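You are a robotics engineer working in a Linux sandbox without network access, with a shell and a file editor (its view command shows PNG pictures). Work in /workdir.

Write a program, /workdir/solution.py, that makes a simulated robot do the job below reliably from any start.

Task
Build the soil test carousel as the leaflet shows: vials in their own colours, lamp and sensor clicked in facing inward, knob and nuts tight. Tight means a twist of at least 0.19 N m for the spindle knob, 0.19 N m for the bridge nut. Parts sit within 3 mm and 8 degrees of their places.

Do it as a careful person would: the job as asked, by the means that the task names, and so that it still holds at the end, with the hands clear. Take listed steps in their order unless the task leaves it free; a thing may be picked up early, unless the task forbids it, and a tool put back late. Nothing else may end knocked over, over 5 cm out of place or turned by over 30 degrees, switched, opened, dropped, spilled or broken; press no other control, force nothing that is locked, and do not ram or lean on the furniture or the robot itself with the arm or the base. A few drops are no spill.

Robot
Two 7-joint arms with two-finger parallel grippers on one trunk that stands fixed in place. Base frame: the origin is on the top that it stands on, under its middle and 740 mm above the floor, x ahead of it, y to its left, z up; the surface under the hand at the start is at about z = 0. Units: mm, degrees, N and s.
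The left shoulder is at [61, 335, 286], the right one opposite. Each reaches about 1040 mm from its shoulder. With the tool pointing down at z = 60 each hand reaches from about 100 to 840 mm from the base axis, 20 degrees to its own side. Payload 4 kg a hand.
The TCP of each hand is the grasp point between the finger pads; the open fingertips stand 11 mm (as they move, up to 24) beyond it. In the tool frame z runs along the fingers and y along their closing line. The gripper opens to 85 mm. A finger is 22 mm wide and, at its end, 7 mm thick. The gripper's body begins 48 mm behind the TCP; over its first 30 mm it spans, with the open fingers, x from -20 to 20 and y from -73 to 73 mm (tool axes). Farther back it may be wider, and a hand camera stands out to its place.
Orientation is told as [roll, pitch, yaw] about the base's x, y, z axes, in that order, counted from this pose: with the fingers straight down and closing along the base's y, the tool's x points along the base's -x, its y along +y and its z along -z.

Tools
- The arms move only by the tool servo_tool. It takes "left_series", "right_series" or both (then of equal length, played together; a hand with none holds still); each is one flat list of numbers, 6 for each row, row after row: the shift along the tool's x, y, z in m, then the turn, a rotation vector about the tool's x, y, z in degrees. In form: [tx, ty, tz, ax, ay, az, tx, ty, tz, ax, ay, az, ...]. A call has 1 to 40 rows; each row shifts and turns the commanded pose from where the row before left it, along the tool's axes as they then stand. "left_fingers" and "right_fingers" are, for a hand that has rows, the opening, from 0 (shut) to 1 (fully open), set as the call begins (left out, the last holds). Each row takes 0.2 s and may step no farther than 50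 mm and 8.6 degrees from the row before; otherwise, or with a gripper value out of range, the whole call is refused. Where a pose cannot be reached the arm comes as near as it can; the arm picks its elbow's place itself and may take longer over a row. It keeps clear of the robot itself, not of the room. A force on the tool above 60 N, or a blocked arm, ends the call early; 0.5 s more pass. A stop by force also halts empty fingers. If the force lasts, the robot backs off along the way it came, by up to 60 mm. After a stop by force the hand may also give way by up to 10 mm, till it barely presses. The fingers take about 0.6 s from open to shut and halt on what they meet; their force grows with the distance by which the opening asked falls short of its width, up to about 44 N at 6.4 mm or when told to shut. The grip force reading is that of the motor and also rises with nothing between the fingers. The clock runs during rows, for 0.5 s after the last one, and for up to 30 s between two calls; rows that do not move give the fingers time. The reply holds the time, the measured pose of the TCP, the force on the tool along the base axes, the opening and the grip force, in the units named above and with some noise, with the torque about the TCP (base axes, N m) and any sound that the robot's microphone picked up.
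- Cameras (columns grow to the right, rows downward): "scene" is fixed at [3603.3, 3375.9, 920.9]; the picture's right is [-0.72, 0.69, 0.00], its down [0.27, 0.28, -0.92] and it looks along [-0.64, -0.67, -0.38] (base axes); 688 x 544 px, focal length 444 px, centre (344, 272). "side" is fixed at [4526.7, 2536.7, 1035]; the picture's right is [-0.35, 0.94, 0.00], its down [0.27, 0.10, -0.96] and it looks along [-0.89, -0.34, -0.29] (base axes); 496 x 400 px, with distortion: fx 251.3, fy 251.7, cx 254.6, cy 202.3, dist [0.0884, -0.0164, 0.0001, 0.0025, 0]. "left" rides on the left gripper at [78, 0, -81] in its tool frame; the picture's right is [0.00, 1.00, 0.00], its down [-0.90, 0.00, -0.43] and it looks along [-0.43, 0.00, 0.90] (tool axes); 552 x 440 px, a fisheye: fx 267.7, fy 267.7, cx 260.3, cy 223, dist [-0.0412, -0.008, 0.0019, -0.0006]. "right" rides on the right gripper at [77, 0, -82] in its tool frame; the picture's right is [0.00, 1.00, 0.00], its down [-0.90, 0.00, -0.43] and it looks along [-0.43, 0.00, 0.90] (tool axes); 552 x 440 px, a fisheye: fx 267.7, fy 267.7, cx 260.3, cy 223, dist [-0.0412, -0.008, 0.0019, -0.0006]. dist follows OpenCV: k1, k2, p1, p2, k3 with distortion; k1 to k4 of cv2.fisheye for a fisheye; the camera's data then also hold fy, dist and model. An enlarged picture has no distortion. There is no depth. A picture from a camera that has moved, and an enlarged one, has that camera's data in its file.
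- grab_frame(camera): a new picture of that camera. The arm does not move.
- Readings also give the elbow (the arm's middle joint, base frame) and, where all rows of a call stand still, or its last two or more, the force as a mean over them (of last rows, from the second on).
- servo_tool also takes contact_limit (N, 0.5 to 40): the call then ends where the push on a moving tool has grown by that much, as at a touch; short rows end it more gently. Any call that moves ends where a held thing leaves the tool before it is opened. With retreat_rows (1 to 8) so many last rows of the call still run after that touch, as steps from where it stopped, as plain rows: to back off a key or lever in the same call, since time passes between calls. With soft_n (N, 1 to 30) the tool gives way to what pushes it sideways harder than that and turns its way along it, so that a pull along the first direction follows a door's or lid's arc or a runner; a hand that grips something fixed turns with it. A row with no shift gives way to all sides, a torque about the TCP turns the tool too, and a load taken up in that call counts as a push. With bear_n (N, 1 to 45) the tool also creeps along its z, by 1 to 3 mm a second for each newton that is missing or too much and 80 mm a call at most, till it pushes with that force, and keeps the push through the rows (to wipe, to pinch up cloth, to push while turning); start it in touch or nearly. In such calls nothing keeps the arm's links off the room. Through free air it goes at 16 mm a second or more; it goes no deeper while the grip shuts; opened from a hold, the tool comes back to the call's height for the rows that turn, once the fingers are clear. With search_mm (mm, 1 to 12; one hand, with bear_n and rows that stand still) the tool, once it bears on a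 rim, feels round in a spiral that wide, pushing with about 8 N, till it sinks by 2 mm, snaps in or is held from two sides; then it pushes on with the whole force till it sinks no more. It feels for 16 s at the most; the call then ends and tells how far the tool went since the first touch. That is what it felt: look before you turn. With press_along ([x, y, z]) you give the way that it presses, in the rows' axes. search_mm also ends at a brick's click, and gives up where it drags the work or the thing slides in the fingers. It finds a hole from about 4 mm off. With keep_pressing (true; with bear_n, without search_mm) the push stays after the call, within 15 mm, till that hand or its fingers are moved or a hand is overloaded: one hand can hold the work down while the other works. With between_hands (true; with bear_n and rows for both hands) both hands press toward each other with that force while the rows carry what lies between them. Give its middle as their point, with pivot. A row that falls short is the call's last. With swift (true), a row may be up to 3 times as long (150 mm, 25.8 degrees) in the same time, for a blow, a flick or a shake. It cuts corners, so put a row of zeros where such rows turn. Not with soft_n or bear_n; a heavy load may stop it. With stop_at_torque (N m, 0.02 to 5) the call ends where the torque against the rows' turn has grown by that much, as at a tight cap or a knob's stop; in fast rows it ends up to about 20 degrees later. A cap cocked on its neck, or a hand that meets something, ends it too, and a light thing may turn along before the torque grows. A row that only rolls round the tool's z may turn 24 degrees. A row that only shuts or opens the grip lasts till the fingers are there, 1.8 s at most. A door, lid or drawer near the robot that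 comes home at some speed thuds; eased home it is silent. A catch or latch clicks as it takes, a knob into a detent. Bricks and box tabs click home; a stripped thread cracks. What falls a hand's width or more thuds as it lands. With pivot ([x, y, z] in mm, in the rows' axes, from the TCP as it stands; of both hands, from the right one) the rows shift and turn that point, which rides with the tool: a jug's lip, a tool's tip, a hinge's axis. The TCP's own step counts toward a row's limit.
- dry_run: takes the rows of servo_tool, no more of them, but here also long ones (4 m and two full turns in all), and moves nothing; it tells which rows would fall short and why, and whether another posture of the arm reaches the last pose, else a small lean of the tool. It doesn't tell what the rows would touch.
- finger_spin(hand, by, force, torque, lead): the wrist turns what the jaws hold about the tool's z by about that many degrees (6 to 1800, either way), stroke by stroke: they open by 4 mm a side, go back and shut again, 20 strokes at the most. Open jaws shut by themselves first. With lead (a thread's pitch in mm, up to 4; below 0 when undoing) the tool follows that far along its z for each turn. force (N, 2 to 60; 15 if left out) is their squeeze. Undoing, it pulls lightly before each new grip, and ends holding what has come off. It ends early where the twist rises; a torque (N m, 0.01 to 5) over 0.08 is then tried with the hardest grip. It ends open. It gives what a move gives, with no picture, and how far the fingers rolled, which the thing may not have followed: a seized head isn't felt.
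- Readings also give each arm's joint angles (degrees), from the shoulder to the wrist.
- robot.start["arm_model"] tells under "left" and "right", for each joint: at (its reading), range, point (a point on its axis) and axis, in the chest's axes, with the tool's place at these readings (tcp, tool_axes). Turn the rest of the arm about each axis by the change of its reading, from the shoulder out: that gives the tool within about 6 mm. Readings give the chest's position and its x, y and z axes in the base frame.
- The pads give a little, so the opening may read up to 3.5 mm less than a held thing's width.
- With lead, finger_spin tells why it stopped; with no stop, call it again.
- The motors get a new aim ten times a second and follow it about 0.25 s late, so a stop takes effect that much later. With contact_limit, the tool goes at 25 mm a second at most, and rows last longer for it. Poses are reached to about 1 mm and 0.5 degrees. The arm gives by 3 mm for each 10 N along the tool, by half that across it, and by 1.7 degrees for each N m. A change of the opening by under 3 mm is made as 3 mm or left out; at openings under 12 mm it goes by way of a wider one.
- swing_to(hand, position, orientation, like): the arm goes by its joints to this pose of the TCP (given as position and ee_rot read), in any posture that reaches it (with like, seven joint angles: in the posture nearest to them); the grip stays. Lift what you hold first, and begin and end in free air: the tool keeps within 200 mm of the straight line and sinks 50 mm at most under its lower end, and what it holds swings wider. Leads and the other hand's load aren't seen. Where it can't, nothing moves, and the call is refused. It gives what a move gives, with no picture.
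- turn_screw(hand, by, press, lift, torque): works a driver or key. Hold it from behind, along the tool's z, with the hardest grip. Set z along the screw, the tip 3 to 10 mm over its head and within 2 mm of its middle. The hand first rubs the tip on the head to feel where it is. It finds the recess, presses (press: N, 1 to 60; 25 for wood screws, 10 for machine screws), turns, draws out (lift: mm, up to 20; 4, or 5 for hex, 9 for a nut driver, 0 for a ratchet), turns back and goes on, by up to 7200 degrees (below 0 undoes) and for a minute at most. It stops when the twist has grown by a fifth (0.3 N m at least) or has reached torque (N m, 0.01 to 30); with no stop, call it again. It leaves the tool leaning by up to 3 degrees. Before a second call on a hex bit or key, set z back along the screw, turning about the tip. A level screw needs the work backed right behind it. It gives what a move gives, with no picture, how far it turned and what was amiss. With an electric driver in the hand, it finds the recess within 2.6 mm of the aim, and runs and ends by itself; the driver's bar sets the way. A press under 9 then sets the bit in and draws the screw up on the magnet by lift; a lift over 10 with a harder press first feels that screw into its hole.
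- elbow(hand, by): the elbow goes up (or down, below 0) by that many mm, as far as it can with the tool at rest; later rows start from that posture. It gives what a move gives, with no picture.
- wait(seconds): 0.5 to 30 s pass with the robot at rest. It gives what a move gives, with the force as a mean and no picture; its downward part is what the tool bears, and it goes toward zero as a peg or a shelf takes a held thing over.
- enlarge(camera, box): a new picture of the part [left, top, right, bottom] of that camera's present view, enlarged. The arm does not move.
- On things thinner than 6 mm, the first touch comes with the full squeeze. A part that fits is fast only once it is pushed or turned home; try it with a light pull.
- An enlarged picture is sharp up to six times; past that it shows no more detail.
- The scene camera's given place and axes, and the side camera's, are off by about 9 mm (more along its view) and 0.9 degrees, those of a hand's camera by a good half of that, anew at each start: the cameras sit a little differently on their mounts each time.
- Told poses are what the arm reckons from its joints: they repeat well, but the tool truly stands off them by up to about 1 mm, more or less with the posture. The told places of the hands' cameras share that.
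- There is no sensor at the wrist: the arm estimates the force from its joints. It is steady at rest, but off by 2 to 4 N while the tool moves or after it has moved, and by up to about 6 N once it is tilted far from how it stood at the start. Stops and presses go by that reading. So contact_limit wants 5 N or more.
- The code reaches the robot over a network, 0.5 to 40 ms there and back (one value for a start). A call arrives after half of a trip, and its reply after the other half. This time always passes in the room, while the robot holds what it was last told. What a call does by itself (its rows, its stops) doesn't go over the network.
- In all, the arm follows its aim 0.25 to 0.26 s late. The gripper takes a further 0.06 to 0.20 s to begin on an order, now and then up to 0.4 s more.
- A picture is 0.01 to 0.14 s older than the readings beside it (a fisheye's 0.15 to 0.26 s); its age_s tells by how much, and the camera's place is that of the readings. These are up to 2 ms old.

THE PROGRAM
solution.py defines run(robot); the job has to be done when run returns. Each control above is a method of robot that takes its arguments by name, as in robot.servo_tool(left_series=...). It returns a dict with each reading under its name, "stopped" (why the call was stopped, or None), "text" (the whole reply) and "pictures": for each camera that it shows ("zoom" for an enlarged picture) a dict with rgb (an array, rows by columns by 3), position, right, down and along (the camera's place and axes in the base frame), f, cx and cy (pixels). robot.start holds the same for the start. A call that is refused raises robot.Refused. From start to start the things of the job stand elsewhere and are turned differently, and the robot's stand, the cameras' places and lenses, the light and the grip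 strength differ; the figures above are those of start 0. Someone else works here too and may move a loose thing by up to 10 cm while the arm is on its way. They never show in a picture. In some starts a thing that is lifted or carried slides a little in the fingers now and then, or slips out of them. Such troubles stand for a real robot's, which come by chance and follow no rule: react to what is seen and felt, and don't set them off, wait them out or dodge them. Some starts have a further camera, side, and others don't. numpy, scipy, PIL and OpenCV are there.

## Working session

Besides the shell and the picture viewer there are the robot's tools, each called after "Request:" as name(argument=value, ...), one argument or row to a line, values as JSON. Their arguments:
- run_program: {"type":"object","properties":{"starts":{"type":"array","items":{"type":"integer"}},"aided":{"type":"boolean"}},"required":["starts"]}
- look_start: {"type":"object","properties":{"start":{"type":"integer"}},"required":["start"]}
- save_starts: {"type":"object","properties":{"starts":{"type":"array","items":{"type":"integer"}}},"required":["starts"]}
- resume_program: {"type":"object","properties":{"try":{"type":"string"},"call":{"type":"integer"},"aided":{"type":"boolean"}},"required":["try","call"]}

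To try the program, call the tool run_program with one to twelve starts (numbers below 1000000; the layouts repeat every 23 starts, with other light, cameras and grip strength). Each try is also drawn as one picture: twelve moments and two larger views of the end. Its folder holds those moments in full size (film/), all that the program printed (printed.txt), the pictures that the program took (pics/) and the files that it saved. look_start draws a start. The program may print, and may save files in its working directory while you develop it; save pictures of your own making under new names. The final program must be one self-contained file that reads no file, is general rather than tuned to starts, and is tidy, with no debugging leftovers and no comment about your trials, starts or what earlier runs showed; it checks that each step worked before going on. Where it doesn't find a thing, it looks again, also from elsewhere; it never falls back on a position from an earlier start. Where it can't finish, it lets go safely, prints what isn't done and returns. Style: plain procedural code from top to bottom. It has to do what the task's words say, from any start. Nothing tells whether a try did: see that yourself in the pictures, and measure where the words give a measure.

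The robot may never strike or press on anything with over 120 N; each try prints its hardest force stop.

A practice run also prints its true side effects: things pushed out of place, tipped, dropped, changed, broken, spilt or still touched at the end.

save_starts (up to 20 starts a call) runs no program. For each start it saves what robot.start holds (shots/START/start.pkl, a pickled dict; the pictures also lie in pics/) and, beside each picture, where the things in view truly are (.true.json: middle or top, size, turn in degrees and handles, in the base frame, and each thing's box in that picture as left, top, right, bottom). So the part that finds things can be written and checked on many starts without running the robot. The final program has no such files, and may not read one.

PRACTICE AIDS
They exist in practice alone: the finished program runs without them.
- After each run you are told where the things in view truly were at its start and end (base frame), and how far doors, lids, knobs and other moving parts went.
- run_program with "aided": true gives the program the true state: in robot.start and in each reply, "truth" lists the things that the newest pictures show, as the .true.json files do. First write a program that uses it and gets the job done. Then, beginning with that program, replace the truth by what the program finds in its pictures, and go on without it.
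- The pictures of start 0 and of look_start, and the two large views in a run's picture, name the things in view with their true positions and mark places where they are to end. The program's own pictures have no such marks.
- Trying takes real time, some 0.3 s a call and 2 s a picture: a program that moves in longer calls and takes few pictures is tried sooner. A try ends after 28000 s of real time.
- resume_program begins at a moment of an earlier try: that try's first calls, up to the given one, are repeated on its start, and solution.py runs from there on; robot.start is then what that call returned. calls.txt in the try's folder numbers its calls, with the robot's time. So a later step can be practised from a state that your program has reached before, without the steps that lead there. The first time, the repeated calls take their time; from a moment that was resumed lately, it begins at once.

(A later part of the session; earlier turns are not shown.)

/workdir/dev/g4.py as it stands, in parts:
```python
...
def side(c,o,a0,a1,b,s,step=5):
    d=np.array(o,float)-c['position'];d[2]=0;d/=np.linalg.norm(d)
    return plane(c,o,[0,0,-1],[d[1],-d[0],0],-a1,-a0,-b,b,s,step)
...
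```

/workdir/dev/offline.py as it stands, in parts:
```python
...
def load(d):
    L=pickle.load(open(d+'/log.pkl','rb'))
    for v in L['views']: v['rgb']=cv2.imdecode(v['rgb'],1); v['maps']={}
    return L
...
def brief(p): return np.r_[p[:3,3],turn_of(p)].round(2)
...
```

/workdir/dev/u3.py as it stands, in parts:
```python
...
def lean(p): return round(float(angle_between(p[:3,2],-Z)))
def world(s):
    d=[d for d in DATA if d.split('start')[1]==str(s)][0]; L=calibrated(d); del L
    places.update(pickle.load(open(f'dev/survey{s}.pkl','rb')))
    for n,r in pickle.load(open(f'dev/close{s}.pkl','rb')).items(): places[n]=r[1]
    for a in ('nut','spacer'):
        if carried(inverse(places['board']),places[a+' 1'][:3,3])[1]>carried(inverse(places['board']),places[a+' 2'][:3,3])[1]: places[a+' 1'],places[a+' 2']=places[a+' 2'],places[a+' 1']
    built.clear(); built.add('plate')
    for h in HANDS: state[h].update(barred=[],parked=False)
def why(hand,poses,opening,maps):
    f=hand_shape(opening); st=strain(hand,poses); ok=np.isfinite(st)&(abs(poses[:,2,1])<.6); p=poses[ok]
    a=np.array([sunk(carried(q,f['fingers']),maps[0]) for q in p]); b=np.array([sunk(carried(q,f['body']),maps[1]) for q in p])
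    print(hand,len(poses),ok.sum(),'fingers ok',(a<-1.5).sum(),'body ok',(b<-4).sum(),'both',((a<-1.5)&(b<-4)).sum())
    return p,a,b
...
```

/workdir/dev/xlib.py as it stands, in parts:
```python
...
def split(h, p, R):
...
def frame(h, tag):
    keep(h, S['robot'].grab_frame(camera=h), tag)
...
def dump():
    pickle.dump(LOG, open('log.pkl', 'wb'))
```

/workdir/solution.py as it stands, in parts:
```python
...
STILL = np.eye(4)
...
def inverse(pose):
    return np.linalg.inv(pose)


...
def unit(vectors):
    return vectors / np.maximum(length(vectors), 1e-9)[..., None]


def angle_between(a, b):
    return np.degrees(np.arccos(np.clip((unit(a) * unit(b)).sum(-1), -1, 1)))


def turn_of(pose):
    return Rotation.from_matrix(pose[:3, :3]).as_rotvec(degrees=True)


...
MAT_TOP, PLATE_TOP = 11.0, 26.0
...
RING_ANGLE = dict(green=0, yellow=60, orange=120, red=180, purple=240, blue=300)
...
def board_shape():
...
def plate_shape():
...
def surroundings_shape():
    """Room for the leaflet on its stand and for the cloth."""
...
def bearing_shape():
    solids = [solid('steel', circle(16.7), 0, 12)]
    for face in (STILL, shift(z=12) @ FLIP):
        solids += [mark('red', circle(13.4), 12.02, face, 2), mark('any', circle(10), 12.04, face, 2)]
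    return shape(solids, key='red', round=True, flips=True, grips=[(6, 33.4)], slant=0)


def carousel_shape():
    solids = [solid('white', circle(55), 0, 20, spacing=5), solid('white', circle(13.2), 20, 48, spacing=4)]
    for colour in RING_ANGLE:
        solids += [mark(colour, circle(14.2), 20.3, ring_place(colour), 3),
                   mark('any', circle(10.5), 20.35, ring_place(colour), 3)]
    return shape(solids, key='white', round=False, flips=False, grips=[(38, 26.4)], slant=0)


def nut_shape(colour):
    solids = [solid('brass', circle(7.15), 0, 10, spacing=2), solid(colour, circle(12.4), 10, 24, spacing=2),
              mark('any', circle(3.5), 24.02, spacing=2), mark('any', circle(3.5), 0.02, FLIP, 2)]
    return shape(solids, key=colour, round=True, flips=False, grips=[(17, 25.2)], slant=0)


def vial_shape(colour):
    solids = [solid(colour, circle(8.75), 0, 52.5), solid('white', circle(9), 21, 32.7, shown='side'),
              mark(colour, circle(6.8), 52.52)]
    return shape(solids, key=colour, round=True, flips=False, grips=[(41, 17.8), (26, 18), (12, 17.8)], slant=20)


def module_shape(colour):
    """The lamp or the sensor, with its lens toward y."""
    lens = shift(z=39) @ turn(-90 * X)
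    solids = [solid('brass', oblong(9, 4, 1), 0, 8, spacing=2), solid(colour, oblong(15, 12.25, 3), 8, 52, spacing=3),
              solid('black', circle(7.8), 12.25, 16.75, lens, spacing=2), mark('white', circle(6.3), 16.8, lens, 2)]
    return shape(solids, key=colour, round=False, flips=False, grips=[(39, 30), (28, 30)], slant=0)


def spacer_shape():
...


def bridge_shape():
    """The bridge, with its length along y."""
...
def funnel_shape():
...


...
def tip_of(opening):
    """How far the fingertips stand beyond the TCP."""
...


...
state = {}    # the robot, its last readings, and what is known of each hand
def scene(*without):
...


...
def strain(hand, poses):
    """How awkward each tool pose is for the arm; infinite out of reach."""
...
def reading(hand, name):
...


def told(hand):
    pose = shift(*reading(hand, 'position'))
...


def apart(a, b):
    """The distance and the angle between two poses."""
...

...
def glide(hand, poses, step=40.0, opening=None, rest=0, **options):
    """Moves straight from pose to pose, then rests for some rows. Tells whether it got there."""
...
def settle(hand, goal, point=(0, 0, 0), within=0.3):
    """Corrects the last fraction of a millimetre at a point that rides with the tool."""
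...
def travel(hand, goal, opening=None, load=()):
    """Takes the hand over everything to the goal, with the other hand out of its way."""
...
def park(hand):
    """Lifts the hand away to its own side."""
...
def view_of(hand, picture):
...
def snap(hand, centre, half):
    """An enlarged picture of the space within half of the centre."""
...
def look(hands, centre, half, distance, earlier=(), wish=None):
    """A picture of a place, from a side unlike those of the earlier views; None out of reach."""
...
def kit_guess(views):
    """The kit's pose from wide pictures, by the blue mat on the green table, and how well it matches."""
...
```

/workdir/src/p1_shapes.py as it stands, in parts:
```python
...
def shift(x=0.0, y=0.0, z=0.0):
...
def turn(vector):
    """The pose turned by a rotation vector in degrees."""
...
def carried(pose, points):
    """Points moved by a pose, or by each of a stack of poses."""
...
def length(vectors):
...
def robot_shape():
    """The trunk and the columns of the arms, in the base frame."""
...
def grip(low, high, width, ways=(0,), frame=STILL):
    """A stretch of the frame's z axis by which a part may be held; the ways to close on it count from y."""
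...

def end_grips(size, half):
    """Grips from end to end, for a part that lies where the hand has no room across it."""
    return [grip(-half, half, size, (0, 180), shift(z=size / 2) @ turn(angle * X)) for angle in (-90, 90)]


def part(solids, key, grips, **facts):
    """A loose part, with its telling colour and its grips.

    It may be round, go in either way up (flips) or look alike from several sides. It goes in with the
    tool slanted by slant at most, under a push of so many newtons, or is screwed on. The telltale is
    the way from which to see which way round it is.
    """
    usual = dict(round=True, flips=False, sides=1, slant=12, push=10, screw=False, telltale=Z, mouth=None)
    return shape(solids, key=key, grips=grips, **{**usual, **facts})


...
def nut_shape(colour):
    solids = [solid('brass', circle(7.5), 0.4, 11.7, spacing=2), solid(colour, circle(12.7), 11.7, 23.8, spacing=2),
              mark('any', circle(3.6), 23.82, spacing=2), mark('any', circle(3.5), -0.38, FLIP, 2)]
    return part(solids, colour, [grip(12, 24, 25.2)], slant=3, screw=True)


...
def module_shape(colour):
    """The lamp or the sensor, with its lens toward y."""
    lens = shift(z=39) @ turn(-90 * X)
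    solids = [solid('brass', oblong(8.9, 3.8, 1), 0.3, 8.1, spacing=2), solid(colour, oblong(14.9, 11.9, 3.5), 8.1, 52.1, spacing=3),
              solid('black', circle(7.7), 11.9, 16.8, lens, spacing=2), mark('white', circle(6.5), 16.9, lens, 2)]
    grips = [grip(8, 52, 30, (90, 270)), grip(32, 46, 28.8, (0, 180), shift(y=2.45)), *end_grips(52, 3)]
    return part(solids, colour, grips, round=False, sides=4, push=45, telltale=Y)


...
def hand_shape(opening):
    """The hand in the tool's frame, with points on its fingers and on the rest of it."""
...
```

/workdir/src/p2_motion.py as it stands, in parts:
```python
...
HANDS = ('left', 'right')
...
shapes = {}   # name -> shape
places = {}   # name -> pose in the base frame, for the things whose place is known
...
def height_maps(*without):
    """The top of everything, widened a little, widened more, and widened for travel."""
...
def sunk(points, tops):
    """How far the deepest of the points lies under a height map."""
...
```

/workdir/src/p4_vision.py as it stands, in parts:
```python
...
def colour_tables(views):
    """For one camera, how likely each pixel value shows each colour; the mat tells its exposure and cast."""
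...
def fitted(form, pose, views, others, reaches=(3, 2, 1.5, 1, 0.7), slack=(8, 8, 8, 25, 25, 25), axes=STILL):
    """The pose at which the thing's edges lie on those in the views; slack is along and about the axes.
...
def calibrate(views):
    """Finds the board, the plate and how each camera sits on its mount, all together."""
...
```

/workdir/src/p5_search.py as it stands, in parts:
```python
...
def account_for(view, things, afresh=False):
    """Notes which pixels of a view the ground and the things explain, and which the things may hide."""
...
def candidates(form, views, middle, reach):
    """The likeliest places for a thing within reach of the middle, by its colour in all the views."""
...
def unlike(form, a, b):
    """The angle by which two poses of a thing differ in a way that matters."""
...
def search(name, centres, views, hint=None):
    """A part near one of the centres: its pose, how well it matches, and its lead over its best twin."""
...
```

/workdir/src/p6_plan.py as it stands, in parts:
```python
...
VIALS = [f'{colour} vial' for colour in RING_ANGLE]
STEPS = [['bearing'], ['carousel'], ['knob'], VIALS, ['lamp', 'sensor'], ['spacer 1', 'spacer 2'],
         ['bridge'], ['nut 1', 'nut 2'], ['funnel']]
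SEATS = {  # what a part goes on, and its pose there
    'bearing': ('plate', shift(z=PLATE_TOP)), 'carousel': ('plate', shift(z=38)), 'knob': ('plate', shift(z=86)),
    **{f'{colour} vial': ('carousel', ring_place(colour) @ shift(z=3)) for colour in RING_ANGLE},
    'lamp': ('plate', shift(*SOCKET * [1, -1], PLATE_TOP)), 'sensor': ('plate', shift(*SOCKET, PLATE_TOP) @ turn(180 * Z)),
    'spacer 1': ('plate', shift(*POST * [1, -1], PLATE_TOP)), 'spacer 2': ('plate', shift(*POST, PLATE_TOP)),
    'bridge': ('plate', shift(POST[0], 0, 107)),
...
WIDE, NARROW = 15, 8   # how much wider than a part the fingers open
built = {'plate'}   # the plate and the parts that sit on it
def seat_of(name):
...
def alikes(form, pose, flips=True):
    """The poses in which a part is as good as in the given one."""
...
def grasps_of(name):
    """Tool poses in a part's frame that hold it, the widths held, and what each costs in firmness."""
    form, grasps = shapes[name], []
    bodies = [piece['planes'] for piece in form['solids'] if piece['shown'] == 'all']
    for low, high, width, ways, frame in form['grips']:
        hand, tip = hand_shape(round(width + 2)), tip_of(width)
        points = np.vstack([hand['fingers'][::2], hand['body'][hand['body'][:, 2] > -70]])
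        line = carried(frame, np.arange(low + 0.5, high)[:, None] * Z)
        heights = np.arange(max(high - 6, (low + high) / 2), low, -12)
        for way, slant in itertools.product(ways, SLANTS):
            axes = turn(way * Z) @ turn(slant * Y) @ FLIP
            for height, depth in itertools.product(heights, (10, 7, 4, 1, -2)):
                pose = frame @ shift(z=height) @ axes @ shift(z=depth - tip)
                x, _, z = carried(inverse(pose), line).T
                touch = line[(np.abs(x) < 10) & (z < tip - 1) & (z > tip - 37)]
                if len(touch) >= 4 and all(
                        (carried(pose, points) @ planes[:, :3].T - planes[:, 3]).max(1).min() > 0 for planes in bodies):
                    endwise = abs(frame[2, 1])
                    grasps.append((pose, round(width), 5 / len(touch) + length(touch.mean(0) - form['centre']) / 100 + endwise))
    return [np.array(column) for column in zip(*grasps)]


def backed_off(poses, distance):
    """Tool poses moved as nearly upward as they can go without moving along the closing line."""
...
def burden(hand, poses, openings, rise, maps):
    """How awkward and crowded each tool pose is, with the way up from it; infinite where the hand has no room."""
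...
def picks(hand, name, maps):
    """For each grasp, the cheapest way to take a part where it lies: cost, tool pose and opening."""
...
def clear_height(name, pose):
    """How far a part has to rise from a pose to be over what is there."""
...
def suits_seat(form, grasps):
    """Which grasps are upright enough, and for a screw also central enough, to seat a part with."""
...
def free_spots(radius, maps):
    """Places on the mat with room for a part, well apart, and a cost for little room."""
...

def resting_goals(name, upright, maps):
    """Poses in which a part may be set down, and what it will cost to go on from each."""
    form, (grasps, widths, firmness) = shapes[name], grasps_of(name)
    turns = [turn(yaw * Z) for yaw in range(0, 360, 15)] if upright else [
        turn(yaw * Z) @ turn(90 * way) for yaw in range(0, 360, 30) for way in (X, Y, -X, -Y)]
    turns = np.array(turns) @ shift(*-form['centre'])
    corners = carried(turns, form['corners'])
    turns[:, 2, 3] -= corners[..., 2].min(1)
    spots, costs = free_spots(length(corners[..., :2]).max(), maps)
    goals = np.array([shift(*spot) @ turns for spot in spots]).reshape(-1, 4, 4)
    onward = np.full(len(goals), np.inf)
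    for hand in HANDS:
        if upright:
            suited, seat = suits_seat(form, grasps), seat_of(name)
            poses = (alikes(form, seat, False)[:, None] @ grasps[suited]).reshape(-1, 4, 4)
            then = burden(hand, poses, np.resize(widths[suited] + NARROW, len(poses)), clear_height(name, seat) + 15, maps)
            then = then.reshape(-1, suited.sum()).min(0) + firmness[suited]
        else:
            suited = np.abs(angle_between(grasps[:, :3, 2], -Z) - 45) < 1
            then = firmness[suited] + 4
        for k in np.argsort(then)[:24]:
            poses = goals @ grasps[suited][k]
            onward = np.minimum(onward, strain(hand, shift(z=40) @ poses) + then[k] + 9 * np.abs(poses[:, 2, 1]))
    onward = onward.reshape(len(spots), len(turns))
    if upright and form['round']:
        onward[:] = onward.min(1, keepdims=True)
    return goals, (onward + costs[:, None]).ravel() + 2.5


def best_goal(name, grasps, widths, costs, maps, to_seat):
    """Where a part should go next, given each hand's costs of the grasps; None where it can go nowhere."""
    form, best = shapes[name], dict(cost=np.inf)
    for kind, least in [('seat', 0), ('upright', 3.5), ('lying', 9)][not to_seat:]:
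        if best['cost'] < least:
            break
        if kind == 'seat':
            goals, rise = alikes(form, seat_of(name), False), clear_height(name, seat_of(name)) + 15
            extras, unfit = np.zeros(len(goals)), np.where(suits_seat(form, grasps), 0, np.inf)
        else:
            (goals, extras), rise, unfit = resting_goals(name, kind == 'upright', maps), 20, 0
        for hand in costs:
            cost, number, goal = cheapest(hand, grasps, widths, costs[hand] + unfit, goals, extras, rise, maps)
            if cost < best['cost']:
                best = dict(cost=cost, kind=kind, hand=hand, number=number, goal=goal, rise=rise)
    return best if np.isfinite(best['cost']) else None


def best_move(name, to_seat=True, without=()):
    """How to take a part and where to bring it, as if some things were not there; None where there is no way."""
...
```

```bash
cd /workdir; python - <<'E'
s=open('src/p6_plan.py').read()
s=s.replace("""        for k in np.argsort(then)[:24]:
            poses = goals @ grasps[suited][k]
""","""        order = np.argsort(then)
        for k in order[np.unique(grasps[suited][order, :3, :3].round(2) + 0.0, axis=0, return_index=True)[1]]:
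            poses = goals @ grasps[suited][k]
""")
open('src/p6_plan.py','w').write(s)
E
cat > dev/u5.py <<'E'
exec(open('/workdir/dev/u3.py').read().split("if __name__")[0])
world(1); n='bearing'; g,w,c=grasps_of(n); f=shapes[n]; maps=height_maps(n)
goals,ex=resting_goals(n,True,maps); print(np.unique(ex.round(1)))
c,t,o=picks('right',n,maps)
for i in np.flatnonzero(np.isfinite(c))[:8]:
    p=goals@g[i]; b=burden('right',p,np.full(len(p),w[i]+8),20,maps); print(lean(g[i]),g[i][:3,3].round(1),np.isfinite(b).sum(),sunk(carried(p[0],hand_shape(41)['fingers']),maps[0]),sunk(carried(p[0],hand_shape(41)['body']),maps[1]))
for s,n in [(0,'sensor'),(13,'yellow vial'),(19,'nut 1')]:
    world(s); g,w,c=grasps_of(n); f=shapes[n]
    for k in VIALS:
        if k!=n and s!=13: del places[k]
    maps=height_maps(n); print(s,brief(places[n]),places[n][:3,2])
    for h in HANDS:
        for ww in np.unique(w):
            print(ww,end=' '); p,a,b=why(h,(alikes(f,places[n])[:,None]@g[w==ww]).reshape(-1,4,4),int(ww)+8,maps)
            if len(p): 
                k=np.argsort(np.maximum(a,b))[:3]; print([(lean(p[i]),p[i,:3,2].round(2),a[i].round(1),b[i].round(1)) for i in k])
E
OMP_NUM_THREADS=1 timeout 500 python dev/u5.py
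```

```text
[3.4 3.5 3.8 3.9 4.  4.1]
30 [11.2  0.  25.4] 0 -0.43151842128921913 -10.603043046824737
30 [-6.7  0.  17.6] 0 7.362710212770725 13.734860376583612
30 [-8.2  0.  20.2] 0 4.764634001417409 11.136784165230296
30 [-9.7  0.  22.8] 0 2.1665577900640933 15.343193269326136
30 [-11.2   0.   25.4] 0 -0.4315184212892227 12.74511705797282
38 [13.8  0.  23.7] 0 0.8310333789727444 -5.794906163299416
38 [-10.1   0.   19. ] 0 5.559097900613072 31.710567472230494
38 [-12.    0.   21.3] 0 3.1950656397929045 29.366493707504077
0 [127.39 284.7   15.77  97.27  45.98 -97.67] [-0.6397801  -0.76855727  0.00106922]
29 left 200 12 fingers ok 9 body ok 0 both 0
[(45, array([ 0.45,  0.55, -0.71]), np.float64(-7.7), np.float64(173.8)), (45, array([ 0.45,  0.55, -0.71]), np.float64(-5.6), np.float64(175.9)), (45, array([ 0.45,  0.55, -0.71]), np.float64(-3.5), np.float64(178.1))]
30 left 894 0 fingers ok 0 body ok 0 both 0
52 left 300 15 fingers ok 0 body ok 0 both 0
[(38, array([-0.48,  0.4 , -0.78]), np.float64(2.4), np.float64(2.7)), (38, array([-0.48,  0.4 , -0.78]), np.float64(4.7), np.float64(5.0)), (38, array([-0.48,  0.4 , -0.78]), np.float64(0.4), np.float64(7.4))]
29 right 200 70 fingers ok 54 body ok 0 both 0
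[(38, array([ 0.39,  0.48, -0.79]), np.float64(-8.7), np.float64(108.2)), (38, array([ 0.39,  0.48, -0.79]), np.float64(-8.7), np.float64(108.4)), (45, array([ 0.45,  0.55, -0.71]), np.float64(-3.5), np.float64(159.8))]
30 right 894 0 fingers ok 0 body ok 0 both 0
52 right 300 92 fingers ok 20 body ok 15 both 0
[(45, array([-0.55,  0.45, -0.7 ]), np.float64(-0.7), np.float64(-10.1)), (45, array([-0.55,  0.45, -0.7 ]), np.float64(-0.7), np.float64(-10.1)), (30, array([-0.39,  0.32, -0.86]), np.float64(-0.5), np.float64(-11.2))]
13 [139.83 257.26   8.31  76.71 -62.64 -77.73] [-0.99981016 -0.00632988  0.01842773]
18 left 10968 246 fingers ok 1 body ok 0 both 0
[(53, array([-0.72, -0.36, -0.6 ]), np.float64(8.5), np.float64(9.8)), (53, array([-0.72, -0.36, -0.6 ]), np.float64(6.7), np.float64(10.6)), (53, array([-0.72, -0.36, -0.6 ]), np.float64(10.3), np.float64(11.6))]
52 left 4800 198 fingers ok 0 body ok 0 both 0
[(35, array([-0.02,  0.57, -0.82]), np.float64(7.7), np.float64(27.8)), (35, array([-0.02,  0.57, -0.82]), np.float64(7.9), np.float64(28.3)), (35, array([-0.02,  0.57, -0.82]), np.float64(10.1), np.float64(28.5))]
18 right 10968 1468 fingers ok 20 body ok 1 both 0
[(48, array([-0.72, -0.19, -0.67]), np.float64(2.5), np.float64(5.8)), (34, array([-0.51, -0.23, -0.83]), np.float64(-0.0), np.float64(7.3)), (34, array([-0.51, -0.23, -0.83]), np.float64(9.7), np.float64(-11.2))]
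52 right 4800 597 fingers ok 0 body ok 0 both 0
[(30, array([-0.02,  0.5 , -0.87]), np.float64(5.5), np.float64(21.1)), (30, array([-0.02,  0.5 , -0.87]), np.float64(6.2), np.float64(21.8)), (30, array([-0.02,  0.5 , -0.87]), np.float64(6.9), np.float64(22.5))]
19 [ 704.4  -573.21   24.95 -167.44  -66.07    0.  ] [-0.00000275  0.00000037 -1.        ]
25 left 2352 0 fingers ok 0 body ok 0 both 0
25 right 2352 172 fingers ok 0 body ok 83 both 0
[(45, array([ 0.7 , -0.09, -0.71]), np.float64(1.1), np.float64(-19.4)), (45, array([ 0.65, -0.27, -0.71]), np.float64(1.1), np.float64(-16.3)), (45, array([ 0.7 ,  0.09, -0.71]), np.float64(1.1), np.float64(-19.4))]
```

```bash
cd /workdir; python - <<'E'
s=open('src/p1_shapes.py').read()
old=s[s.index("def end_grips("):s.index("def part(")]
s=s.replace(old,'''def end_grips(size, half):
    """Grips from end to end, for a part that lies where the hand has no room across it."""
    return [grip(-half, half, size, (0, 180), shift(z=size / 2) @ turn(angle * Z) @ turn(90 * X)) for angle in (-90, 90)]


''')
s=s.replace("*end_grips(52, 3)]","*end_grips(52, 8)]")
s=s.replace("[grip(12, 24, 25.2)]","[grip(12, 24, 25.2), grip(0, 11, 15)]")
open('src/p1_shapes.py','w').write(s)
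s=open('src/p6_plan.py').read()
s=s.replace("""            for height, depth in itertools.product(heights, (10, 7, 4, 1, -2)):
                pose = frame @ shift(z=height) @ axes @ shift(z=depth - tip)
""","""            asides = (-6, 0, 6) if len(heights) == 1 and abs(slant) > 15 else (0,)
            for height, aside, depth in itertools.product(heights, asides, (10, 7, 4, 2, 0, -2)):
                pose = frame @ shift(z=height) @ axes @ shift(aside, 0, depth - tip)
""")
s=s.replace("""                    endwise = abs(frame[2, 1])
                    grasps.append((pose, round(width), 5 / len(touch) + length(touch.mean(0) - form['centre']) / 100 + endwise))
""","""                    lever, endwise = length(touch.mean(0) - form['centre']), abs(frame[2, 1])
                    grasps.append((pose, round(width), 5 / len(touch) + lever / 100 + abs(aside) / 20 + endwise))
""")
s=s.replace("VIALS, ['lamp', 'sensor'], ['spacer 1'","VIALS, ['lamp'], ['sensor'], ['spacer 1'")
open('src/p6_plan.py','w').write(s)
E
cat > dev/u6.py <<'E'
exec(open('/workdir/dev/u3.py').read().split("if __name__")[0])
import collections
M=collections.defaultdict(list)
for f in glob.glob('dev/close*.pkl'):
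    for n,r in pickle.load(open(f,'rb')).items(): M[n.split()[-1] if 'vial' in n else n.split()[0]].append([*r[4],r[5]])
for n,v in M.items(): print(n,np.min(v,0).round(2),np.median(v,0).round(2))
for s in map(int,sys.argv[1:]):
    world(s); t0=time.time(); out=[]
    for step in STEPS:
        for k in range(12):
            left=[n for n in step if n not in built]
            if not left: break
            ms=[m for m in map(best_move,left) if m]
            if not ms: out.append(f'NONE {left}'); break
            m=min(ms,key=lambda m:m['cost']); n=m['name']
            if m['cost']>1.4: out.append(f"{n.split()[0][:4]} {m['hand'][0]}{m['kind'][0].upper()}{lean(m['tool'])}/{lean(m['goal']@m['grasp'])}w{m['width']}{'n' if m['opening']<m['width']+10 else ''}({m['cost']:.1f})")
            places[n]=m['goal']
            if m['kind']=='seat': places[n]=seat_of(n); built.add(n)
        for n in step: places[n]=seat_of(n); built.add(n)
    print(s,round(time.time()-t0),' | '.join(out),flush=True)
E
(OMP_NUM_THREADS=1 timeout 550 python dev/u6.py 0 1 2 3 4 5 7 > /tmp/a.txt 2>&1 &) ; OMP_NUM_THREADS=1 timeout 550 python dev/u6.py 8 10 12 13 14 19 20; sleep 25; tail -7 /tmp/a.txt
```

```text
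bearing [  0.28   0.54 124.17] [  0.48   0.6  136.13]
carousel [  0.7    0.72 297.03] [  0.84   0.74 317.81]
vial [ 0.4   0.47 12.41] [ 0.65  0.64 62.64]
spacer [  0.25   0.48 116.48] [  0.34   0.54 122.18]
bridge [  0.69   0.53 259.38] [  0.86   0.58 299.55]
funnel [ 0.74  0.45 44.6 ] [  0.95   0.73 105.14]
knob [ 0.77  0.61 22.25] [ 0.85  0.63 37.54]
lamp [0.57 0.56 7.37] [ 0.76  0.61 13.  ]
sensor [0.71 0.58 5.9 ] [ 0.82  0.69 16.96]
nut [ 0.39  0.46 21.68] [ 0.53  0.47 32.17]
8 61 lamp rL0/0w29(8.9) | lamp lU45/45w29(6.0) | sens lL0/0w29(8.9) | sens rL0/0w29(8.5) | sens rU30/60w29(6.5)
10 47 knob lU10/10w25(3.7) | gree lU44/45w18(5.8) | lamp lL31/30w52(10.3) | lamp lU45/45w30(5.8) | sens rU40/38w30(5.8) | nut lU30/30w25(4.3)
12 58 gree rS20/20w18(1.4) | lamp rL1/0w30(8.0) | lamp rU38/52w30(6.2) | sens lU39/38w30(5.6)
13 46 blue rS10/10w18(2.4) | yell rL16/15w18(9.3) | yell lU30/60w18(6.1) | lamp lU46/45w30(6.3) | sens rL12/0w52(10.1) | sens lL0/0w30(8.3) | sens lU38/52w30(5.8) | nut lU20/20w25(4.1) | funn rS39/30w44(2.4)
14 62 gree lS20/20w18(2.1) | lamp rU30/60w30(7.5) | sens rL21/15w30(8.8) | sens rU38/52w30(6.4)
19 68 lamp rU45/45w30(5.8) | sens rL15/15w29(8.7) | sens rU45/45w29(6.3) | nut rL60/30w25(11.2) | nut lU38/52w25(5.5)
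20 55 gree rS10/10w18(1.9) | lamp lL15/15w30(8.7) | lamp rU38/52w30(7.1) | sens lU33/45w30(6.1) | nut rU5/10w25(3.8) | funn rS39/30w44(1.7)
0 57 lamp lL17/15w30(8.6) | lamp rU38/52w30(7.2) | sens rL20/20w52(11.1) | sens lL10/10w52(9.7) | sens lU38/52w29(7.1) | nut rU10/10w25(3.6) | nut lU20/20w25(3.8)
1 63 bear rU8/30w33(4.9) | lamp rU46/45w30(5.8) | sens lU48/30w30(5.5)
2 49 yell lU37/52w18(5.5) | lamp lL1/0w30(8.1) | lamp lU45/45w30(5.9) | sens rU48/60w30(7.3) | funn lU19/52w44(5.7)
3 56 lamp rL15/15w30(8.9) | lamp lU45/45w30(5.8) | sens rL1/0w52(9.9) | sens lU45/45w29(6.0) | nut rU10/10w25(3.6)
4 64 bear rU20/20w33(4.8) | lamp rL1/0w30(8.0) | lamp rU38/52w30(6.6)
5 60 bear lU11/20w33(4.9) | oran lU44/45w18(5.5) | yell lL1/0w18(8.1) | yell rU38/52w18(5.6) | lamp rL1/0w30(8.0) | lamp rU30/60w30(6.0) | sens lU25/60w30(6.2)
7 61 bear rU10/10w33(4.4) | blue lU44/45w18(5.7) | oran rL31/30w18(9.0) | oran rU45/45w18(5.7) | lamp rL15/15w29(8.7) | lamp rL0/0w29(8.5) | lamp rU38/52w29(6.0) | sens lU48/38w30(5.7) | nut lU38/52w25(6.3)
```

```bash
cd /workdir; python - <<'E'
s=open('src/p6_plan.py').read()
old=s[s.index("def resting_goals"):s.index("def best_goal")]
s=s.replace(old,'''def onward_grasps(hand, name, upright, maps):
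    """How a hand would take a part up again from its rest: one grasp for each way of the tool, with its cost."""
    form, (grasps, widths, firmness) = shapes[name], grasps_of(name)
    if upright:
        suited, seat = np.flatnonzero(suits_seat(form, grasps)), seat_of(name)
        poses = (alikes(form, seat, False)[:, None] @ grasps[suited]).reshape(-1, 4, 4)
        costs = burden(hand, poses, np.resize(widths[suited] + NARROW, len(poses)), clear_height(name, seat) + 15, maps)
        costs = costs.reshape(-1, len(suited)).min(0) + firmness[suited]
        order = np.argsort(costs)
    else:
        suited = np.flatnonzero(np.abs(angle_between(grasps[:, :3, 2], -Z) - 45) < 1)
        costs, order = np.full(len(suited), 5), np.argsort(-firmness[suited])
    firsts = order[np.unique(grasps[suited[order], :3, :3].round(2) + 0.0, axis=0, return_index=True)[1]]
    return [(grasps[suited[k]], widths[suited[k]], costs[k]) for k in firsts if np.isfinite(costs[k])]


def resting_goals(name, upright, maps):
    """Poses in which a part may be set down, and what it will cost to go on from each."""
    form = shapes[name]
    turns = [turn(yaw * Z) for yaw in range(0, 360, 15)] if upright else [
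        turn(yaw * Z) @ turn(90 * way) for yaw in range(0, 360, 30) for way in (X, Y, -X, -Y)]
    turns = np.array(turns) @ shift(*-form['centre'])
    corners = carried(turns, form['corners'])
    turns[:, 2, 3] -= corners[..., 2].min(1)
    spots, costs = free_spots(length(corners[..., :2]).max(), maps)
    goals = np.array([shift(*spot) @ turns for spot in spots]).reshape(-1, 4, 4)
    onward = np.full(len(goals), np.inf)
    for hand in HANDS:
        for grasp, width, cost in onward_grasps(hand, name, upright, maps):
            poses = goals @ grasp
            worth = np.flatnonzero((np.abs(poses[:, 2, 1]) < 0.1) & (strain(hand, poses) + cost < onward))
            then = burden(hand, poses[worth], np.full(len(worth), width + WIDE), 70, maps) + cost
            onward[worth] = np.minimum(onward[worth], then)
    onward = onward.reshape(len(spots), len(turns))
    if form['round']:
        alike = onward.reshape(len(spots), -1, len(turns) if upright else 1)
        alike[:] = alike.min(2, keepdims=True)
        if not upright:
            axes = turns[:, :3, 2]
            onward = np.where(axes @ axes.T > 0.99, onward[:, None], np.inf).min(2)
    return goals, (onward + costs[:, None]).ravel() + 2.5


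''')
s=s.replace('''        alike = onward.reshape(len(spots), -1, len(turns) if upright else 1)
        alike[:] = alike.min(2, keepdims=True)
        if not upright:
            axes = turns[:, :3, 2]
            onward = np.where(axes @ axes.T > 0.99, onward[:, None], np.inf).min(2)
''','''        onward = np.where(turns[:, :3, 2] @ turns[:, :3, 2].T > 0.99, onward[:, None], np.inf).min(2)
''')
open('src/p6_plan.py','w').write(s)
E
cat > src/p7_track.py <<'E'


# ---------------------------------------------------------------- keeping track of the parts

PLAINEST_FIRST = ['carousel', 'funnel', 'lamp', 'sensor', 'bridge', *VIALS, 'knob', 'bearing',
                  'nut 1', 'nut 2', 'spacer 1', 'spacer 2']


def centre_of(name):
    return carried(places[name], shapes[name]['centre'])


def across_kit(point):
    return carried(inverse(places['board']), point)[1]


def sweep(centres, half, distance, count=2, hands=HANDS):
    """Views of each of the places from several sides."""
    views = []
    for centre in centres:
        seen = []
        for _ in range(count):
            view = look(hands, centre, half, distance, seen)
            seen += [view] if view else []
        views += seen
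    return views


def follow_plate(views):
    """Measures the plate again, which may have slid with all that is on it."""
    before = places['plate']
    after, borne, count = fitted(shapes['plate'], before, views, scene('plate', 'surroundings'),
                                 (4, 3, 2, 1.5, 1, 0.7), (1, 1, 0.001, 0.001, 0.001, 0.3))
    if borne > 0.3 * count:
        for name in built:
            places[name] = after @ inverse(before) @ places[name]


def examine(name):
    """Measures a part from close by and tells whether it is there; if not, its place is forgotten."""
    form, pose, views, seen = shapes[name], places.pop(name), [], False
    places[name] = pose
    for number in range(4):
        centre, way = carried(pose, form['centre']), pose[:3, :3] @ form['telltale']
        wish = (lambda eye: 2 - 2 * abs(unit(eye - centre) @ way)) if number > 1 else None
        view = look(HANDS, centre, form['radius'] + 22, 205, views, wish)
        views += [view] if view else []
        if len(views) < 2:
            continue
        if length((centre - places['plate'][:3, 3])[:2]) < 100:
            follow_plate(views)
        for view in views:
            account_for(view, scene(name), True)
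        found, (colour, edges), lead = search(name, [centre], views, pose)
        seen = colour > 0.15 and edges > 0.38
        if seen:
            pose = found
        if seen and lead > 6 and length(carried(pose, form['centre']) - centre) < 15 or not seen and number > 1:
            break
    places[name] = pose
    if not seen:
        del places[name]
    return seen


def find(names, near=None):
    """Looks for the parts that have no known place, farther and farther; tells whether all have one now."""
    rounds = [([near], 170, 300)] if near is not None else []
    for stations, half, distance in [([(35, y) for y in range(-360, 361, 180)], 215, 340),
                                     ([(x, y) for y in range(-480, 481, 160) for x in (-80, 140)], 160, 290)]:
        rounds.append((carried(places['board'], [(*station, 20) for station in stations]), half, distance))
    for centres, half, distance in rounds:
        missing = [name for name in PLAINEST_FIRST if name in names and name not in places]
        if not missing:
            break
        views = sweep(centres, half, distance, 2 if len(centres) > 1 else 3)
        for view in views:
            account_for(view, scene(), True)
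        for name in missing:
            pose = search(name, candidates(shapes[name], views, places['board'] @ shift(25), (250, 580)), views)[0]
            if pose is not None:
                places[name] = pose
                for view in views:
                    account_for(view, [(shapes[name], pose)])
        del views
        for name in sorted(set(missing) & set(places), key=lambda name: -across_kit(centre_of(name))):
            examine(name)
    return all(name in places for name in names)


def find_again(name):
    """Measures a part anew, and looks for it where it is no longer at its place."""
    centre = centre_of(name)
    return examine(name) or find([name], centre)


def find_kit():
    """Finds the board and the plate, and learns each camera's colours and mount on them."""
    kit, match = kit_guess([state[hand]['lens'] for hand in HANDS])
    places.update(robot=STILL, board=kit, plate=kit, surroundings=kit)
    views = []
    for hand in HANDS:
        own = sweep([carried(kit, [0, 0, PLATE_TOP])], 120, 240, 4, [hand])
        own += sweep([carried(kit, [35, y, 20]) for y in (-180, 180)], 215, 340, 1, [hand])
        state[hand]['colours'] = colour_tables(own)
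        views += own
    calibrate(views)
    return True
E
cat > src/p8_hands.py <<'E'


# ---------------------------------------------------------------- taking and putting

TIGHT = 0.3    # N m
THREAD = 6.0   # how far a knob or nut goes down its thread


def holding(hand, width):
    return -4 < reading(hand, 'width') - width < 3


def bar(hand, pose):
    """Notes that the arm could not take up a pose."""
    state[hand]['barred'].append(pose)


def feel_way(hand, goal, step, limit):
    """Moves toward the goal until the tool meets something; gives the distance that is left."""
    glide(hand, [goal], step, contact_limit=limit)
    return apart(goal, told(hand))[0]


def let_go(hand, width):
    """Opens the fingers a little and draws the hand up."""
    glide(hand, [], opening=max(width + NARROW, reading(hand, 'width')), rest=4)
    glide(hand, [backed_off(state[hand]['aim'], 25)], 8)


def still_there(hand, name):
    """Whether the hand over a part sees it where it was."""
    form, pose = shapes[name], places[name]
    view = snap(hand, centre_of(name), form['radius'] + 12)
    seen, borne, count = fitted(form, pose, [view], scene(name, 'surroundings'), slack=(2, 2, 0.1, 1, 1, 2))
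    return borne > 0.35 * count and length(carried(seen, form['centre']) - centre_of(name)) < 2.5


def reach_for(move):
    """Brings the open fingers round a part; tells whether they are."""
    hand, name, tool = move['hand'], move['name'], move['tool']
    back = backed_off(tool, 25)
    top = carried(places[name], shapes[name]['corners'])[:, 2].max()
    tips = carried(back, hand_shape(move['opening'])['fingers'])[:, 2].min()
    if not travel(hand, shift(z=max(0, top + 20 - tips)) @ back, move['opening'], onward=[tool]):
        bar(hand, tool)
        return False
    if not still_there(hand, name):
        before = places[name]
        if not find_again(name) or apart(before, places[name])[0] > 1.5 or not travel(
                hand, shift(z=max(0, top + 20 - tips)) @ back, move['opening']):
            return False
    feel_way(hand, back, 10, 10)
    if feel_way(hand, tool, 5, 10) > 3:
        glide(hand, [back], 10)
        find_again(name)
        return False
    settle(hand, tool, [0, 0, tip_of(move['width'])])
    return True


def close_on(move):
    """Shuts the fingers on a part; where they do not hold it as meant, lets go and looks."""
    hand = move['hand']
    glide(hand, [], opening=0, rest=5)
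    if holding(hand, move['width']):
        return True
    let_go(hand, move['opening'] - NARROW)
    find_again(move['name'])
    return False


def measured_grasp(hand, name, grasp):
    """How the hand really holds a part, which may have slid between the pads."""
    form, tool = shapes[name], told(hand)
    pose = tool @ inverse(grasp)
    view = snap(hand, carried(pose, form['centre']), form['radius'] + 12)
    firm = fitted(form, pose, [view], [], (2, 1.5, 1, 0.7), (0.4, 0.1, 0.15, 0.3, 1, 0.3), tool)
    slid = fitted(form, pose, [view], [], (10, 8, 6, 4.5, 3, 2, 1.5, 1, 0.7, 0.7), (6, 0.1, 6, 0.3, 15, 0.3), tool)
    return inverse(slid[0] if slid[1] > 1.15 * firm[1] else firm[0]) @ tool


def bear(hand, force, rows, **options):
    """Presses straight down."""
    glide(hand, [], rest=rows, bear_n=force, press_along=(-told(hand)[2, :3]).tolist(), **options)


def insert(hand, name, grasp, goal, rise):
    """Lowers a part into its seat and pushes it home; tells whether it went all the way."""
    form, base = shapes[name], SEATS[name][0]
    view = snap(hand, goal[:3, 3] + (rise - 15) * Z / 2, form['radius'] + 45)
    others = [*scene(base, 'surroundings'), (form, told(hand) @ inverse(grasp))]
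    seen, borne, count = fitted(shapes[base], places[base], [view], others, slack=(1.5, 1.5, 0.1, 0.02, 0.02, 0.3))
    if borne > 0.3 * count:
        goal = seen @ inverse(places[base]) @ goal
    tool, foot = goal @ grasp, inverse(grasp)[:3, 3]
    floor = goal[2, 3] + THREAD * form['screw']

    def gap():
        return carried(told(hand), foot)[2] - floor

    glide(hand, [shift(z=rise) @ tool, shift(z=rise - 11) @ tool], 6, rest=1)
    settle(hand, shift(z=rise - 11) @ tool, foot)
    feel_way(hand, shift(z=-gap() - 0.5) @ state[hand]['aim'], 3, 7)
    if gap() > 1.5:
        bear(hand, 10, 5 + round(gap() / 3))
    if gap() > 1.5:
        bear(hand, min(form['push'], 20), 5, search_mm=3)
    if form['push'] > 10:
        bear(hand, form['push'], 10 + round(gap() / 3))
    return gap() < 2.5


def set_down(hand, grasp, goal, rise):
    """Lowers a part until it stands on the mat."""
    tool = goal @ grasp
    glide(hand, [shift(z=rise) @ tool, shift(z=6) @ tool], 6, rest=1)
    return feel_way(hand, shift(z=-3) @ tool, 1, 5) < 7


def tighten(hand):
    """Screws down what is between the fingers; tells whether it came tight."""
    for _ in range(6):
        state['reply'] = state['robot'].finger_spin(hand=hand, by=1800, force=15, torque=TIGHT, lead=1.0)
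        state[hand]['aim'] = told(hand)
        if state['reply']['stopped']:
            return 'torque asked' in state['reply']['stopped']
    return False


def deliver(move):
    """Carries the part in the hand to its seat, or else to a rest, and lets it go there."""
    hand, name, grasp, width = move['hand'], move['name'], move['grasp'], move['width']
    form, misses = shapes[name], 0
    for _ in range(10):
        goal, rise = move['goal'], move['rise']
        load = carried(inverse(grasp), np.vstack([form['corners'], form['skin'][::5, 0]]))
        arrived = travel(hand, shift(z=rise) @ goal @ grasp, load=[load], onward=[goal @ grasp])
        if not holding(hand, width):
            break
        if not arrived:
            bar(hand, goal @ grasp)
        else:
            planned, grasp = grasp, measured_grasp(hand, name, grasp)
            slide, twist = apart(planned, grasp)
            if slide < 3 and twist < 4:
                if move['kind'] == 'seat':
                    if insert(hand, name, grasp, goal, rise):
                        if form['screw']:
                            state['tight'][name] = tighten(hand)
                        break
                    misses += 1
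                elif set_down(hand, grasp, goal, rise):
                    break
                else:
                    bar(hand, goal @ grasp)
                glide(hand, [shift(z=rise) @ goal @ grasp], 5)
        move = best_goal(name, grasp[None], np.array([width]), {hand: np.zeros(1)}, height_maps(), misses < 3) or move
    places[name] = told(hand) @ inverse(grasp)
    let_go(hand, width)


def carry_out(move):
    """Takes a part, brings it to its goal and looks how it sits there."""
    hand, name = move['hand'], move['name']
    if reach_for(move) and close_on(move):
        del places[name]
        glide(hand, [backed_off(state[hand]['aim'], 25)], 8)
        deliver(move)
        find_again(name)


def misfit(name):
    """How far a part is from its seat: sideways, upward and in angle."""
    form, seat = shapes[name], seat_of(name)
    pose = min(alikes(form, places[name]), key=lambda pose: apart(pose, seat)[1])
    offset = carried(pose, form['centre']) - carried(seat, form['centre'])
    return pose, length(offset[:2]), offset[2], unlike(form, pose, seat)


def sits(name):
    _, aside, above, angle = misfit(name)
    return aside < 2.8 and abs(above) < 2.2 and angle < 6 and (state['tight'].get(name) or not shapes[name]['screw'])


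def next_move(names):
    """The easiest move for one of the parts, or else one that takes a neighbour out of the way."""
    moves = []
    for name in names:
        moves += filter(None, [best_move(name)])
        if moves and moves[-1]['cost'] < 1:
            break
    if moves:
        return min(moves, key=lambda move: move['cost'])
    loose = [name for name in places if name in SEATS and name not in built and name != names[0]]
    loose = sorted((length(centre_of(name) - centre_of(names[0])) - shapes[name]['radius'], name) for name in loose)
    near = [name for distance, name in loose if distance < 110]
    near.sort(key=lambda name: best_move(names[0], without=[name]) is None)
    return next(filter(None, (best_move(name, to_seat=False) for name in near)), None)


def do_step(names):
    """Seats the parts of one step of the leaflet; tells whether all of them sit."""
    for _ in range(10 + 4 * len(names)):
        if not find(names):
            return False
        for name in names:
            if name not in built and sits(name):
                places[name] = misfit(name)[0]
                built.add(name)
                print(f'The {name} sits.')
        left = [name for name in names if name not in built]
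        if not left:
            return True
        move = next_move(left)
        if move:
            carry_out(move)
        else:
            find_again(left[0])
    return False
E
cat > src/p9_run.py <<'E'


# ---------------------------------------------------------------- the job

def prepare(robot):
    state.update(robot=robot, reply=robot.start, tight={})
    for hand in HANDS:
        state[hand] = dict(mount=STILL, aim=told(hand), parked=False, barred=[])
        state[hand]['lens'] = view_of(hand, robot.start['pictures'][hand])
    shapes.update(board=board_shape(), plate=plate_shape(), surroundings=surroundings_shape(), robot=robot_shape(),
                  bearing=bearing_shape(), carousel=carousel_shape(), knob=nut_shape('red'), bridge=bridge_shape(),
                  lamp=module_shape('yellow'), sensor=module_shape('teal'), funnel=funnel_shape())
    shapes.update({f'{colour} vial': vial_shape(colour) for colour in RING_ANGLE})
    for number in (1, 2):
        shapes.update({f'spacer {number}': spacer_shape(), f'nut {number}': nut_shape('black')})


def sort_pairs():
    """Gives each of two like parts the post on its own side."""
    for first, second in [('spacer 1', 'spacer 2'), ('nut 1', 'nut 2')]:
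        if first in places and second in places and across_kit(centre_of(first)) > across_kit(centre_of(second)):
            places[first], places[second] = places[second], places[first]


def run(robot):
    prepare(robot)
    if find_kit():
        find(list(SEATS))
        sort_pairs()
        for step in STEPS:
            if not do_step(step):
                break
    for hand in HANDS:
        park(hand)
    undone = [name for name in SEATS if name not in built]
    print('Not done: ' + ', '.join(undone) + '.' if undone else 'The carousel is built.')
E
cat > dev/hook.py <<'E'


# ================================================================ development hooks
import pickle, time, os, traceback
LOG = open('log.txt', 'w', buffering=1)
CALLS = [0]
np.set_printoptions(suppress=True, linewidth=200, precision=2)
def log(*a): print(f"[{CALLS[0]} {state['reply']['time_s']:.0f}s]", *a, file=LOG)
def kit(p):
    q = inverse(places['plate']) @ p
    return f"({q[0,3]:.1f},{q[1,3]:.1f},{q[2,3]:.1f} t{angle_between(q[:3,2],Z):.1f})"
class Spy:
    def __init__(self, robot): self.robot = robot; self.start = robot.start; self.Refused = robot.Refused
    def __getattr__(self, tool):
        def call(**kw):
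            rep = getattr(self.robot, tool)(**kw)
            CALLS[0] += 1
            if tool == 'dry_run':
                if 'fall short' in rep['text']: log('DRY', rep['text'][:300].replace('\n', ' | '))
            elif tool in ('servo_tool', 'finger_spin'):
                h = kw.get('hand') or ('left' if 'left_series' in kw else 'right')
                opt = {k: v for k, v in kw.items() if 'series' not in k and k not in ('press_along', 'hand') and 'fingers' not in k}
                extra = [l for l in rep['text'].split('\n') if 'joints allow' not in l and not l.startswith(('stopped', 'left_', 'right_', 'chest', 'time_s'))]
                if opt or extra or rep['stopped'] or kw.get(h + '_fingers') == 0:
                    p = inverse(places['plate']) @ [*rep[h + '_position'], 1] if 'plate' in places else [0, 0, 0]
                    log('   ', h[0], opt, np.round(p[:3], 1), rep[h + '_ee_rot'], 'F', rep[h + '_ft_force'], 'w', rep[h + '_width'], (rep['stopped'] or '')[:110].replace('the force on the tool changed by as much as', 'F~'), ' | '.join(extra)[:300])
            return rep
        return call
def spy(name, after=None, before=None):
    inner = globals()[name]
    def outer(*a, **k):
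        if before: before(*a, **k)
        r = inner(*a, **k)
        if after: after(r, *a, **k)
        return r
    globals()[name] = outer
def lean_of(p): return round(float(angle_between(p[:3, 2], -Z)))
def who():
    import sys
    f = sys._getframe(3)
    return f.f_code.co_name
def keep(view, tag, **more):
    os.makedirs('views', exist_ok=True)
    pickle.dump(dict(view={k: v for k, v in view.items() if k not in ('maps', 'known', 'covered', 'rgb')}, rgb=cv2.imencode('.png', view['rgb'])[1], places=dict(places), **more), open(f'views/{view.get("call", 0):04d}_{tag}.pkl', 'wb'))
def after_fit(r, form, pose, views, *a, **k):
    w = who()
    if w in ('still_there', 'measured_grasp', 'insert', 'follow_plate'):
        d = carried(r[0], form['centre']) - carried(pose, form['centre'])
        ax = views[0]['tool'][:3, :3]
        log('  fit', w, f'{r[1]:.0f}/{r[2]:.0f}', 'd', (d @ ax if w != 'follow_plate' else d).round(2), 'rot', (turn_of(r[0] @ inverse(pose)) @ ax).round(1))
        if w != 'follow_plate': keep(views[0], w, pose=pose, name=next(n for n in shapes if shapes[n] is form))
def after_snap(v, *a, **k): v['call'] = CALLS[0]
def after_search(r, name, centres, views, hint=None):
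    log('  search', name, len(views), 'None' if r[0] is None else kit(r[0]), np.round(r[1], 2), round(r[2], 1))
def checkpoint(move):
    os.makedirs('states', exist_ok=True)
    pickle.dump(dict(places=dict(places), built=set(built), tight=dict(state['tight']), arms={h: {k: state[h][k] for k in ('mount', 'aim', 'parked', 'barred')} for h in HANDS}), open(f'states/{CALLS[0]}.pkl', 'wb'))
    g = move['grasp']
    log('MOVE', move['name'], move['hand'], move['kind'], f"cost {move['cost']:.1f} lean {lean_of(move['tool'])}/{lean_of(move['goal'] @ g)} w{move['width']}/{move['opening']} grasp {g[:3,3].round(1)} from {kit(places[move['name']])} to {kit(move['goal'])} cpu {time.process_time():.0f}")
def after_kit(r):
    pickle.dump({h: {k: state[h][k] for k in ('lens', 'colours')} for h in HANDS}, open('cameras.pkl', 'wb'))
    for h in HANDS: log('mount', h, state[h]['mount'][:3, 3], turn_of(state[h]['mount']))
    log('plate', places['plate'][:3, 3], turn_of(places['plate']), 'board', places['board'][:3, 3])
spy('fitted', after_fit); spy('snap', after_snap); spy('search', after_search); spy('carry_out', None, checkpoint); spy('find_kit', after_kit)
spy('insert', lambda r, hand, name, grasp, goal, rise: log('  insert', name, r, kit(told(hand) @ inverse(grasp))))
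spy('misfit', lambda r, name: r[1] < 15 and who() == 'sits' and log('  misfit', name, np.round(r[1:], 1)))
spy('bar', lambda r, hand, pose: log('  BAR', hand, kit(pose)))
spy('find', None, lambda names, near=None: any(n not in places for n in names) and log('FIND', [n for n in names if n not in places][:3], near))
real_run = run
real_print = print
def print(*a, **k):
    if 'file' in k: real_print(*a, **k)
    else:
        log(*a)
        if not str(a[0]).endswith('sits.'): real_print(*a)
def run(robot):
    try:
        if RESUME: resumed(Spy(robot))
        else: real_run(Spy(robot))
    except Exception:
        log(traceback.format_exc()); real_print(traceback.format_exc()[-600:])
    real_print('calls', CALLS[0], 'time', state['reply']['time_s'], 'cpu', round(time.process_time()))
def restore(robot):
    folder, call = RESUME[:2]
    CALLS[0] = call
    S = pickle.load(open(f'{folder}/states/{call}.pkl', 'rb')); C = pickle.load(open(f'{RESUME[2] if len(RESUME) > 2 else folder}/cameras.pkl', 'rb'))
    real_view = view_of
    globals()['view_of'] = lambda *a: None
    robot.start = dict(robot.start, pictures=dict(left=0, right=0))
    prepare(robot)
    globals()['view_of'] = real_view
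    for h in HANDS: state[h].update(C[h]); state[h].update(S['arms'][h])
    places.update(S['places']); built.update(S['built']); state['tight'].update(S['tight'])
def resumed(robot):
    restore(robot)
    for step in STEPS:
        if not do_step(step) or UNTIL in step: break
    for hand in HANDS: park(hand)
RESUME = None
UNTIL = None
E
cat > dev/mk.sh <<'E'
#!/bin/bash
# usage: mk.sh [extra python lines]
cd /workdir; cat src/p*.py dev/hook.py > solution.py; for l in "$@"; do echo "$l" >> solution.py; done; python -m py_compile solution.py && wc -l solution.py
E
chmod +x dev/mk.sh; dev/mk.sh; head -20 runs/012_start5/calls.txt | cut -c1-200; OMP_NUM_THREADS=1 timeout 550 python dev/u6.py 8 7 | tail -2
```

```text
1728 solution.py
1 7.8 s servo_tool
2 7.9 s dry_run
3 10.2 s servo_tool
4 10.2 s enlarge
5 10.3 s dry_run
6 17.2 s servo_tool
7 17.3 s enlarge
8 17.4 s dry_run
9 21.7 s servo_tool
10 21.7 s enlarge
11 21.8 s dry_run
12 26.8 s servo_tool
13 26.8 s enlarge
14 26.9 s dry_run
15 30.0 s servo_tool
16 30.0 s enlarge
17 30.1 s dry_run
18 35.4 s servo_tool
19 35.5 s enlarge
20 35.5 s dry_run
8 71 lamp rL0/0w29(9.4) | lamp rU45/45w29(6.0) | sens lL0/0w29(9.5) | sens lU45/45w29(6.0)
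7 61 bear rU10/10w33(4.4) | blue lU37/52w18(5.8) | oran rL16/15w18(10.1) | oran rU45/45w18(5.7) | lamp rL15/15w29(9.3) | lamp rU45/45w29(6.0) | sens lU48/38w30(5.7) | nut lU38/52w25(6.3)
```

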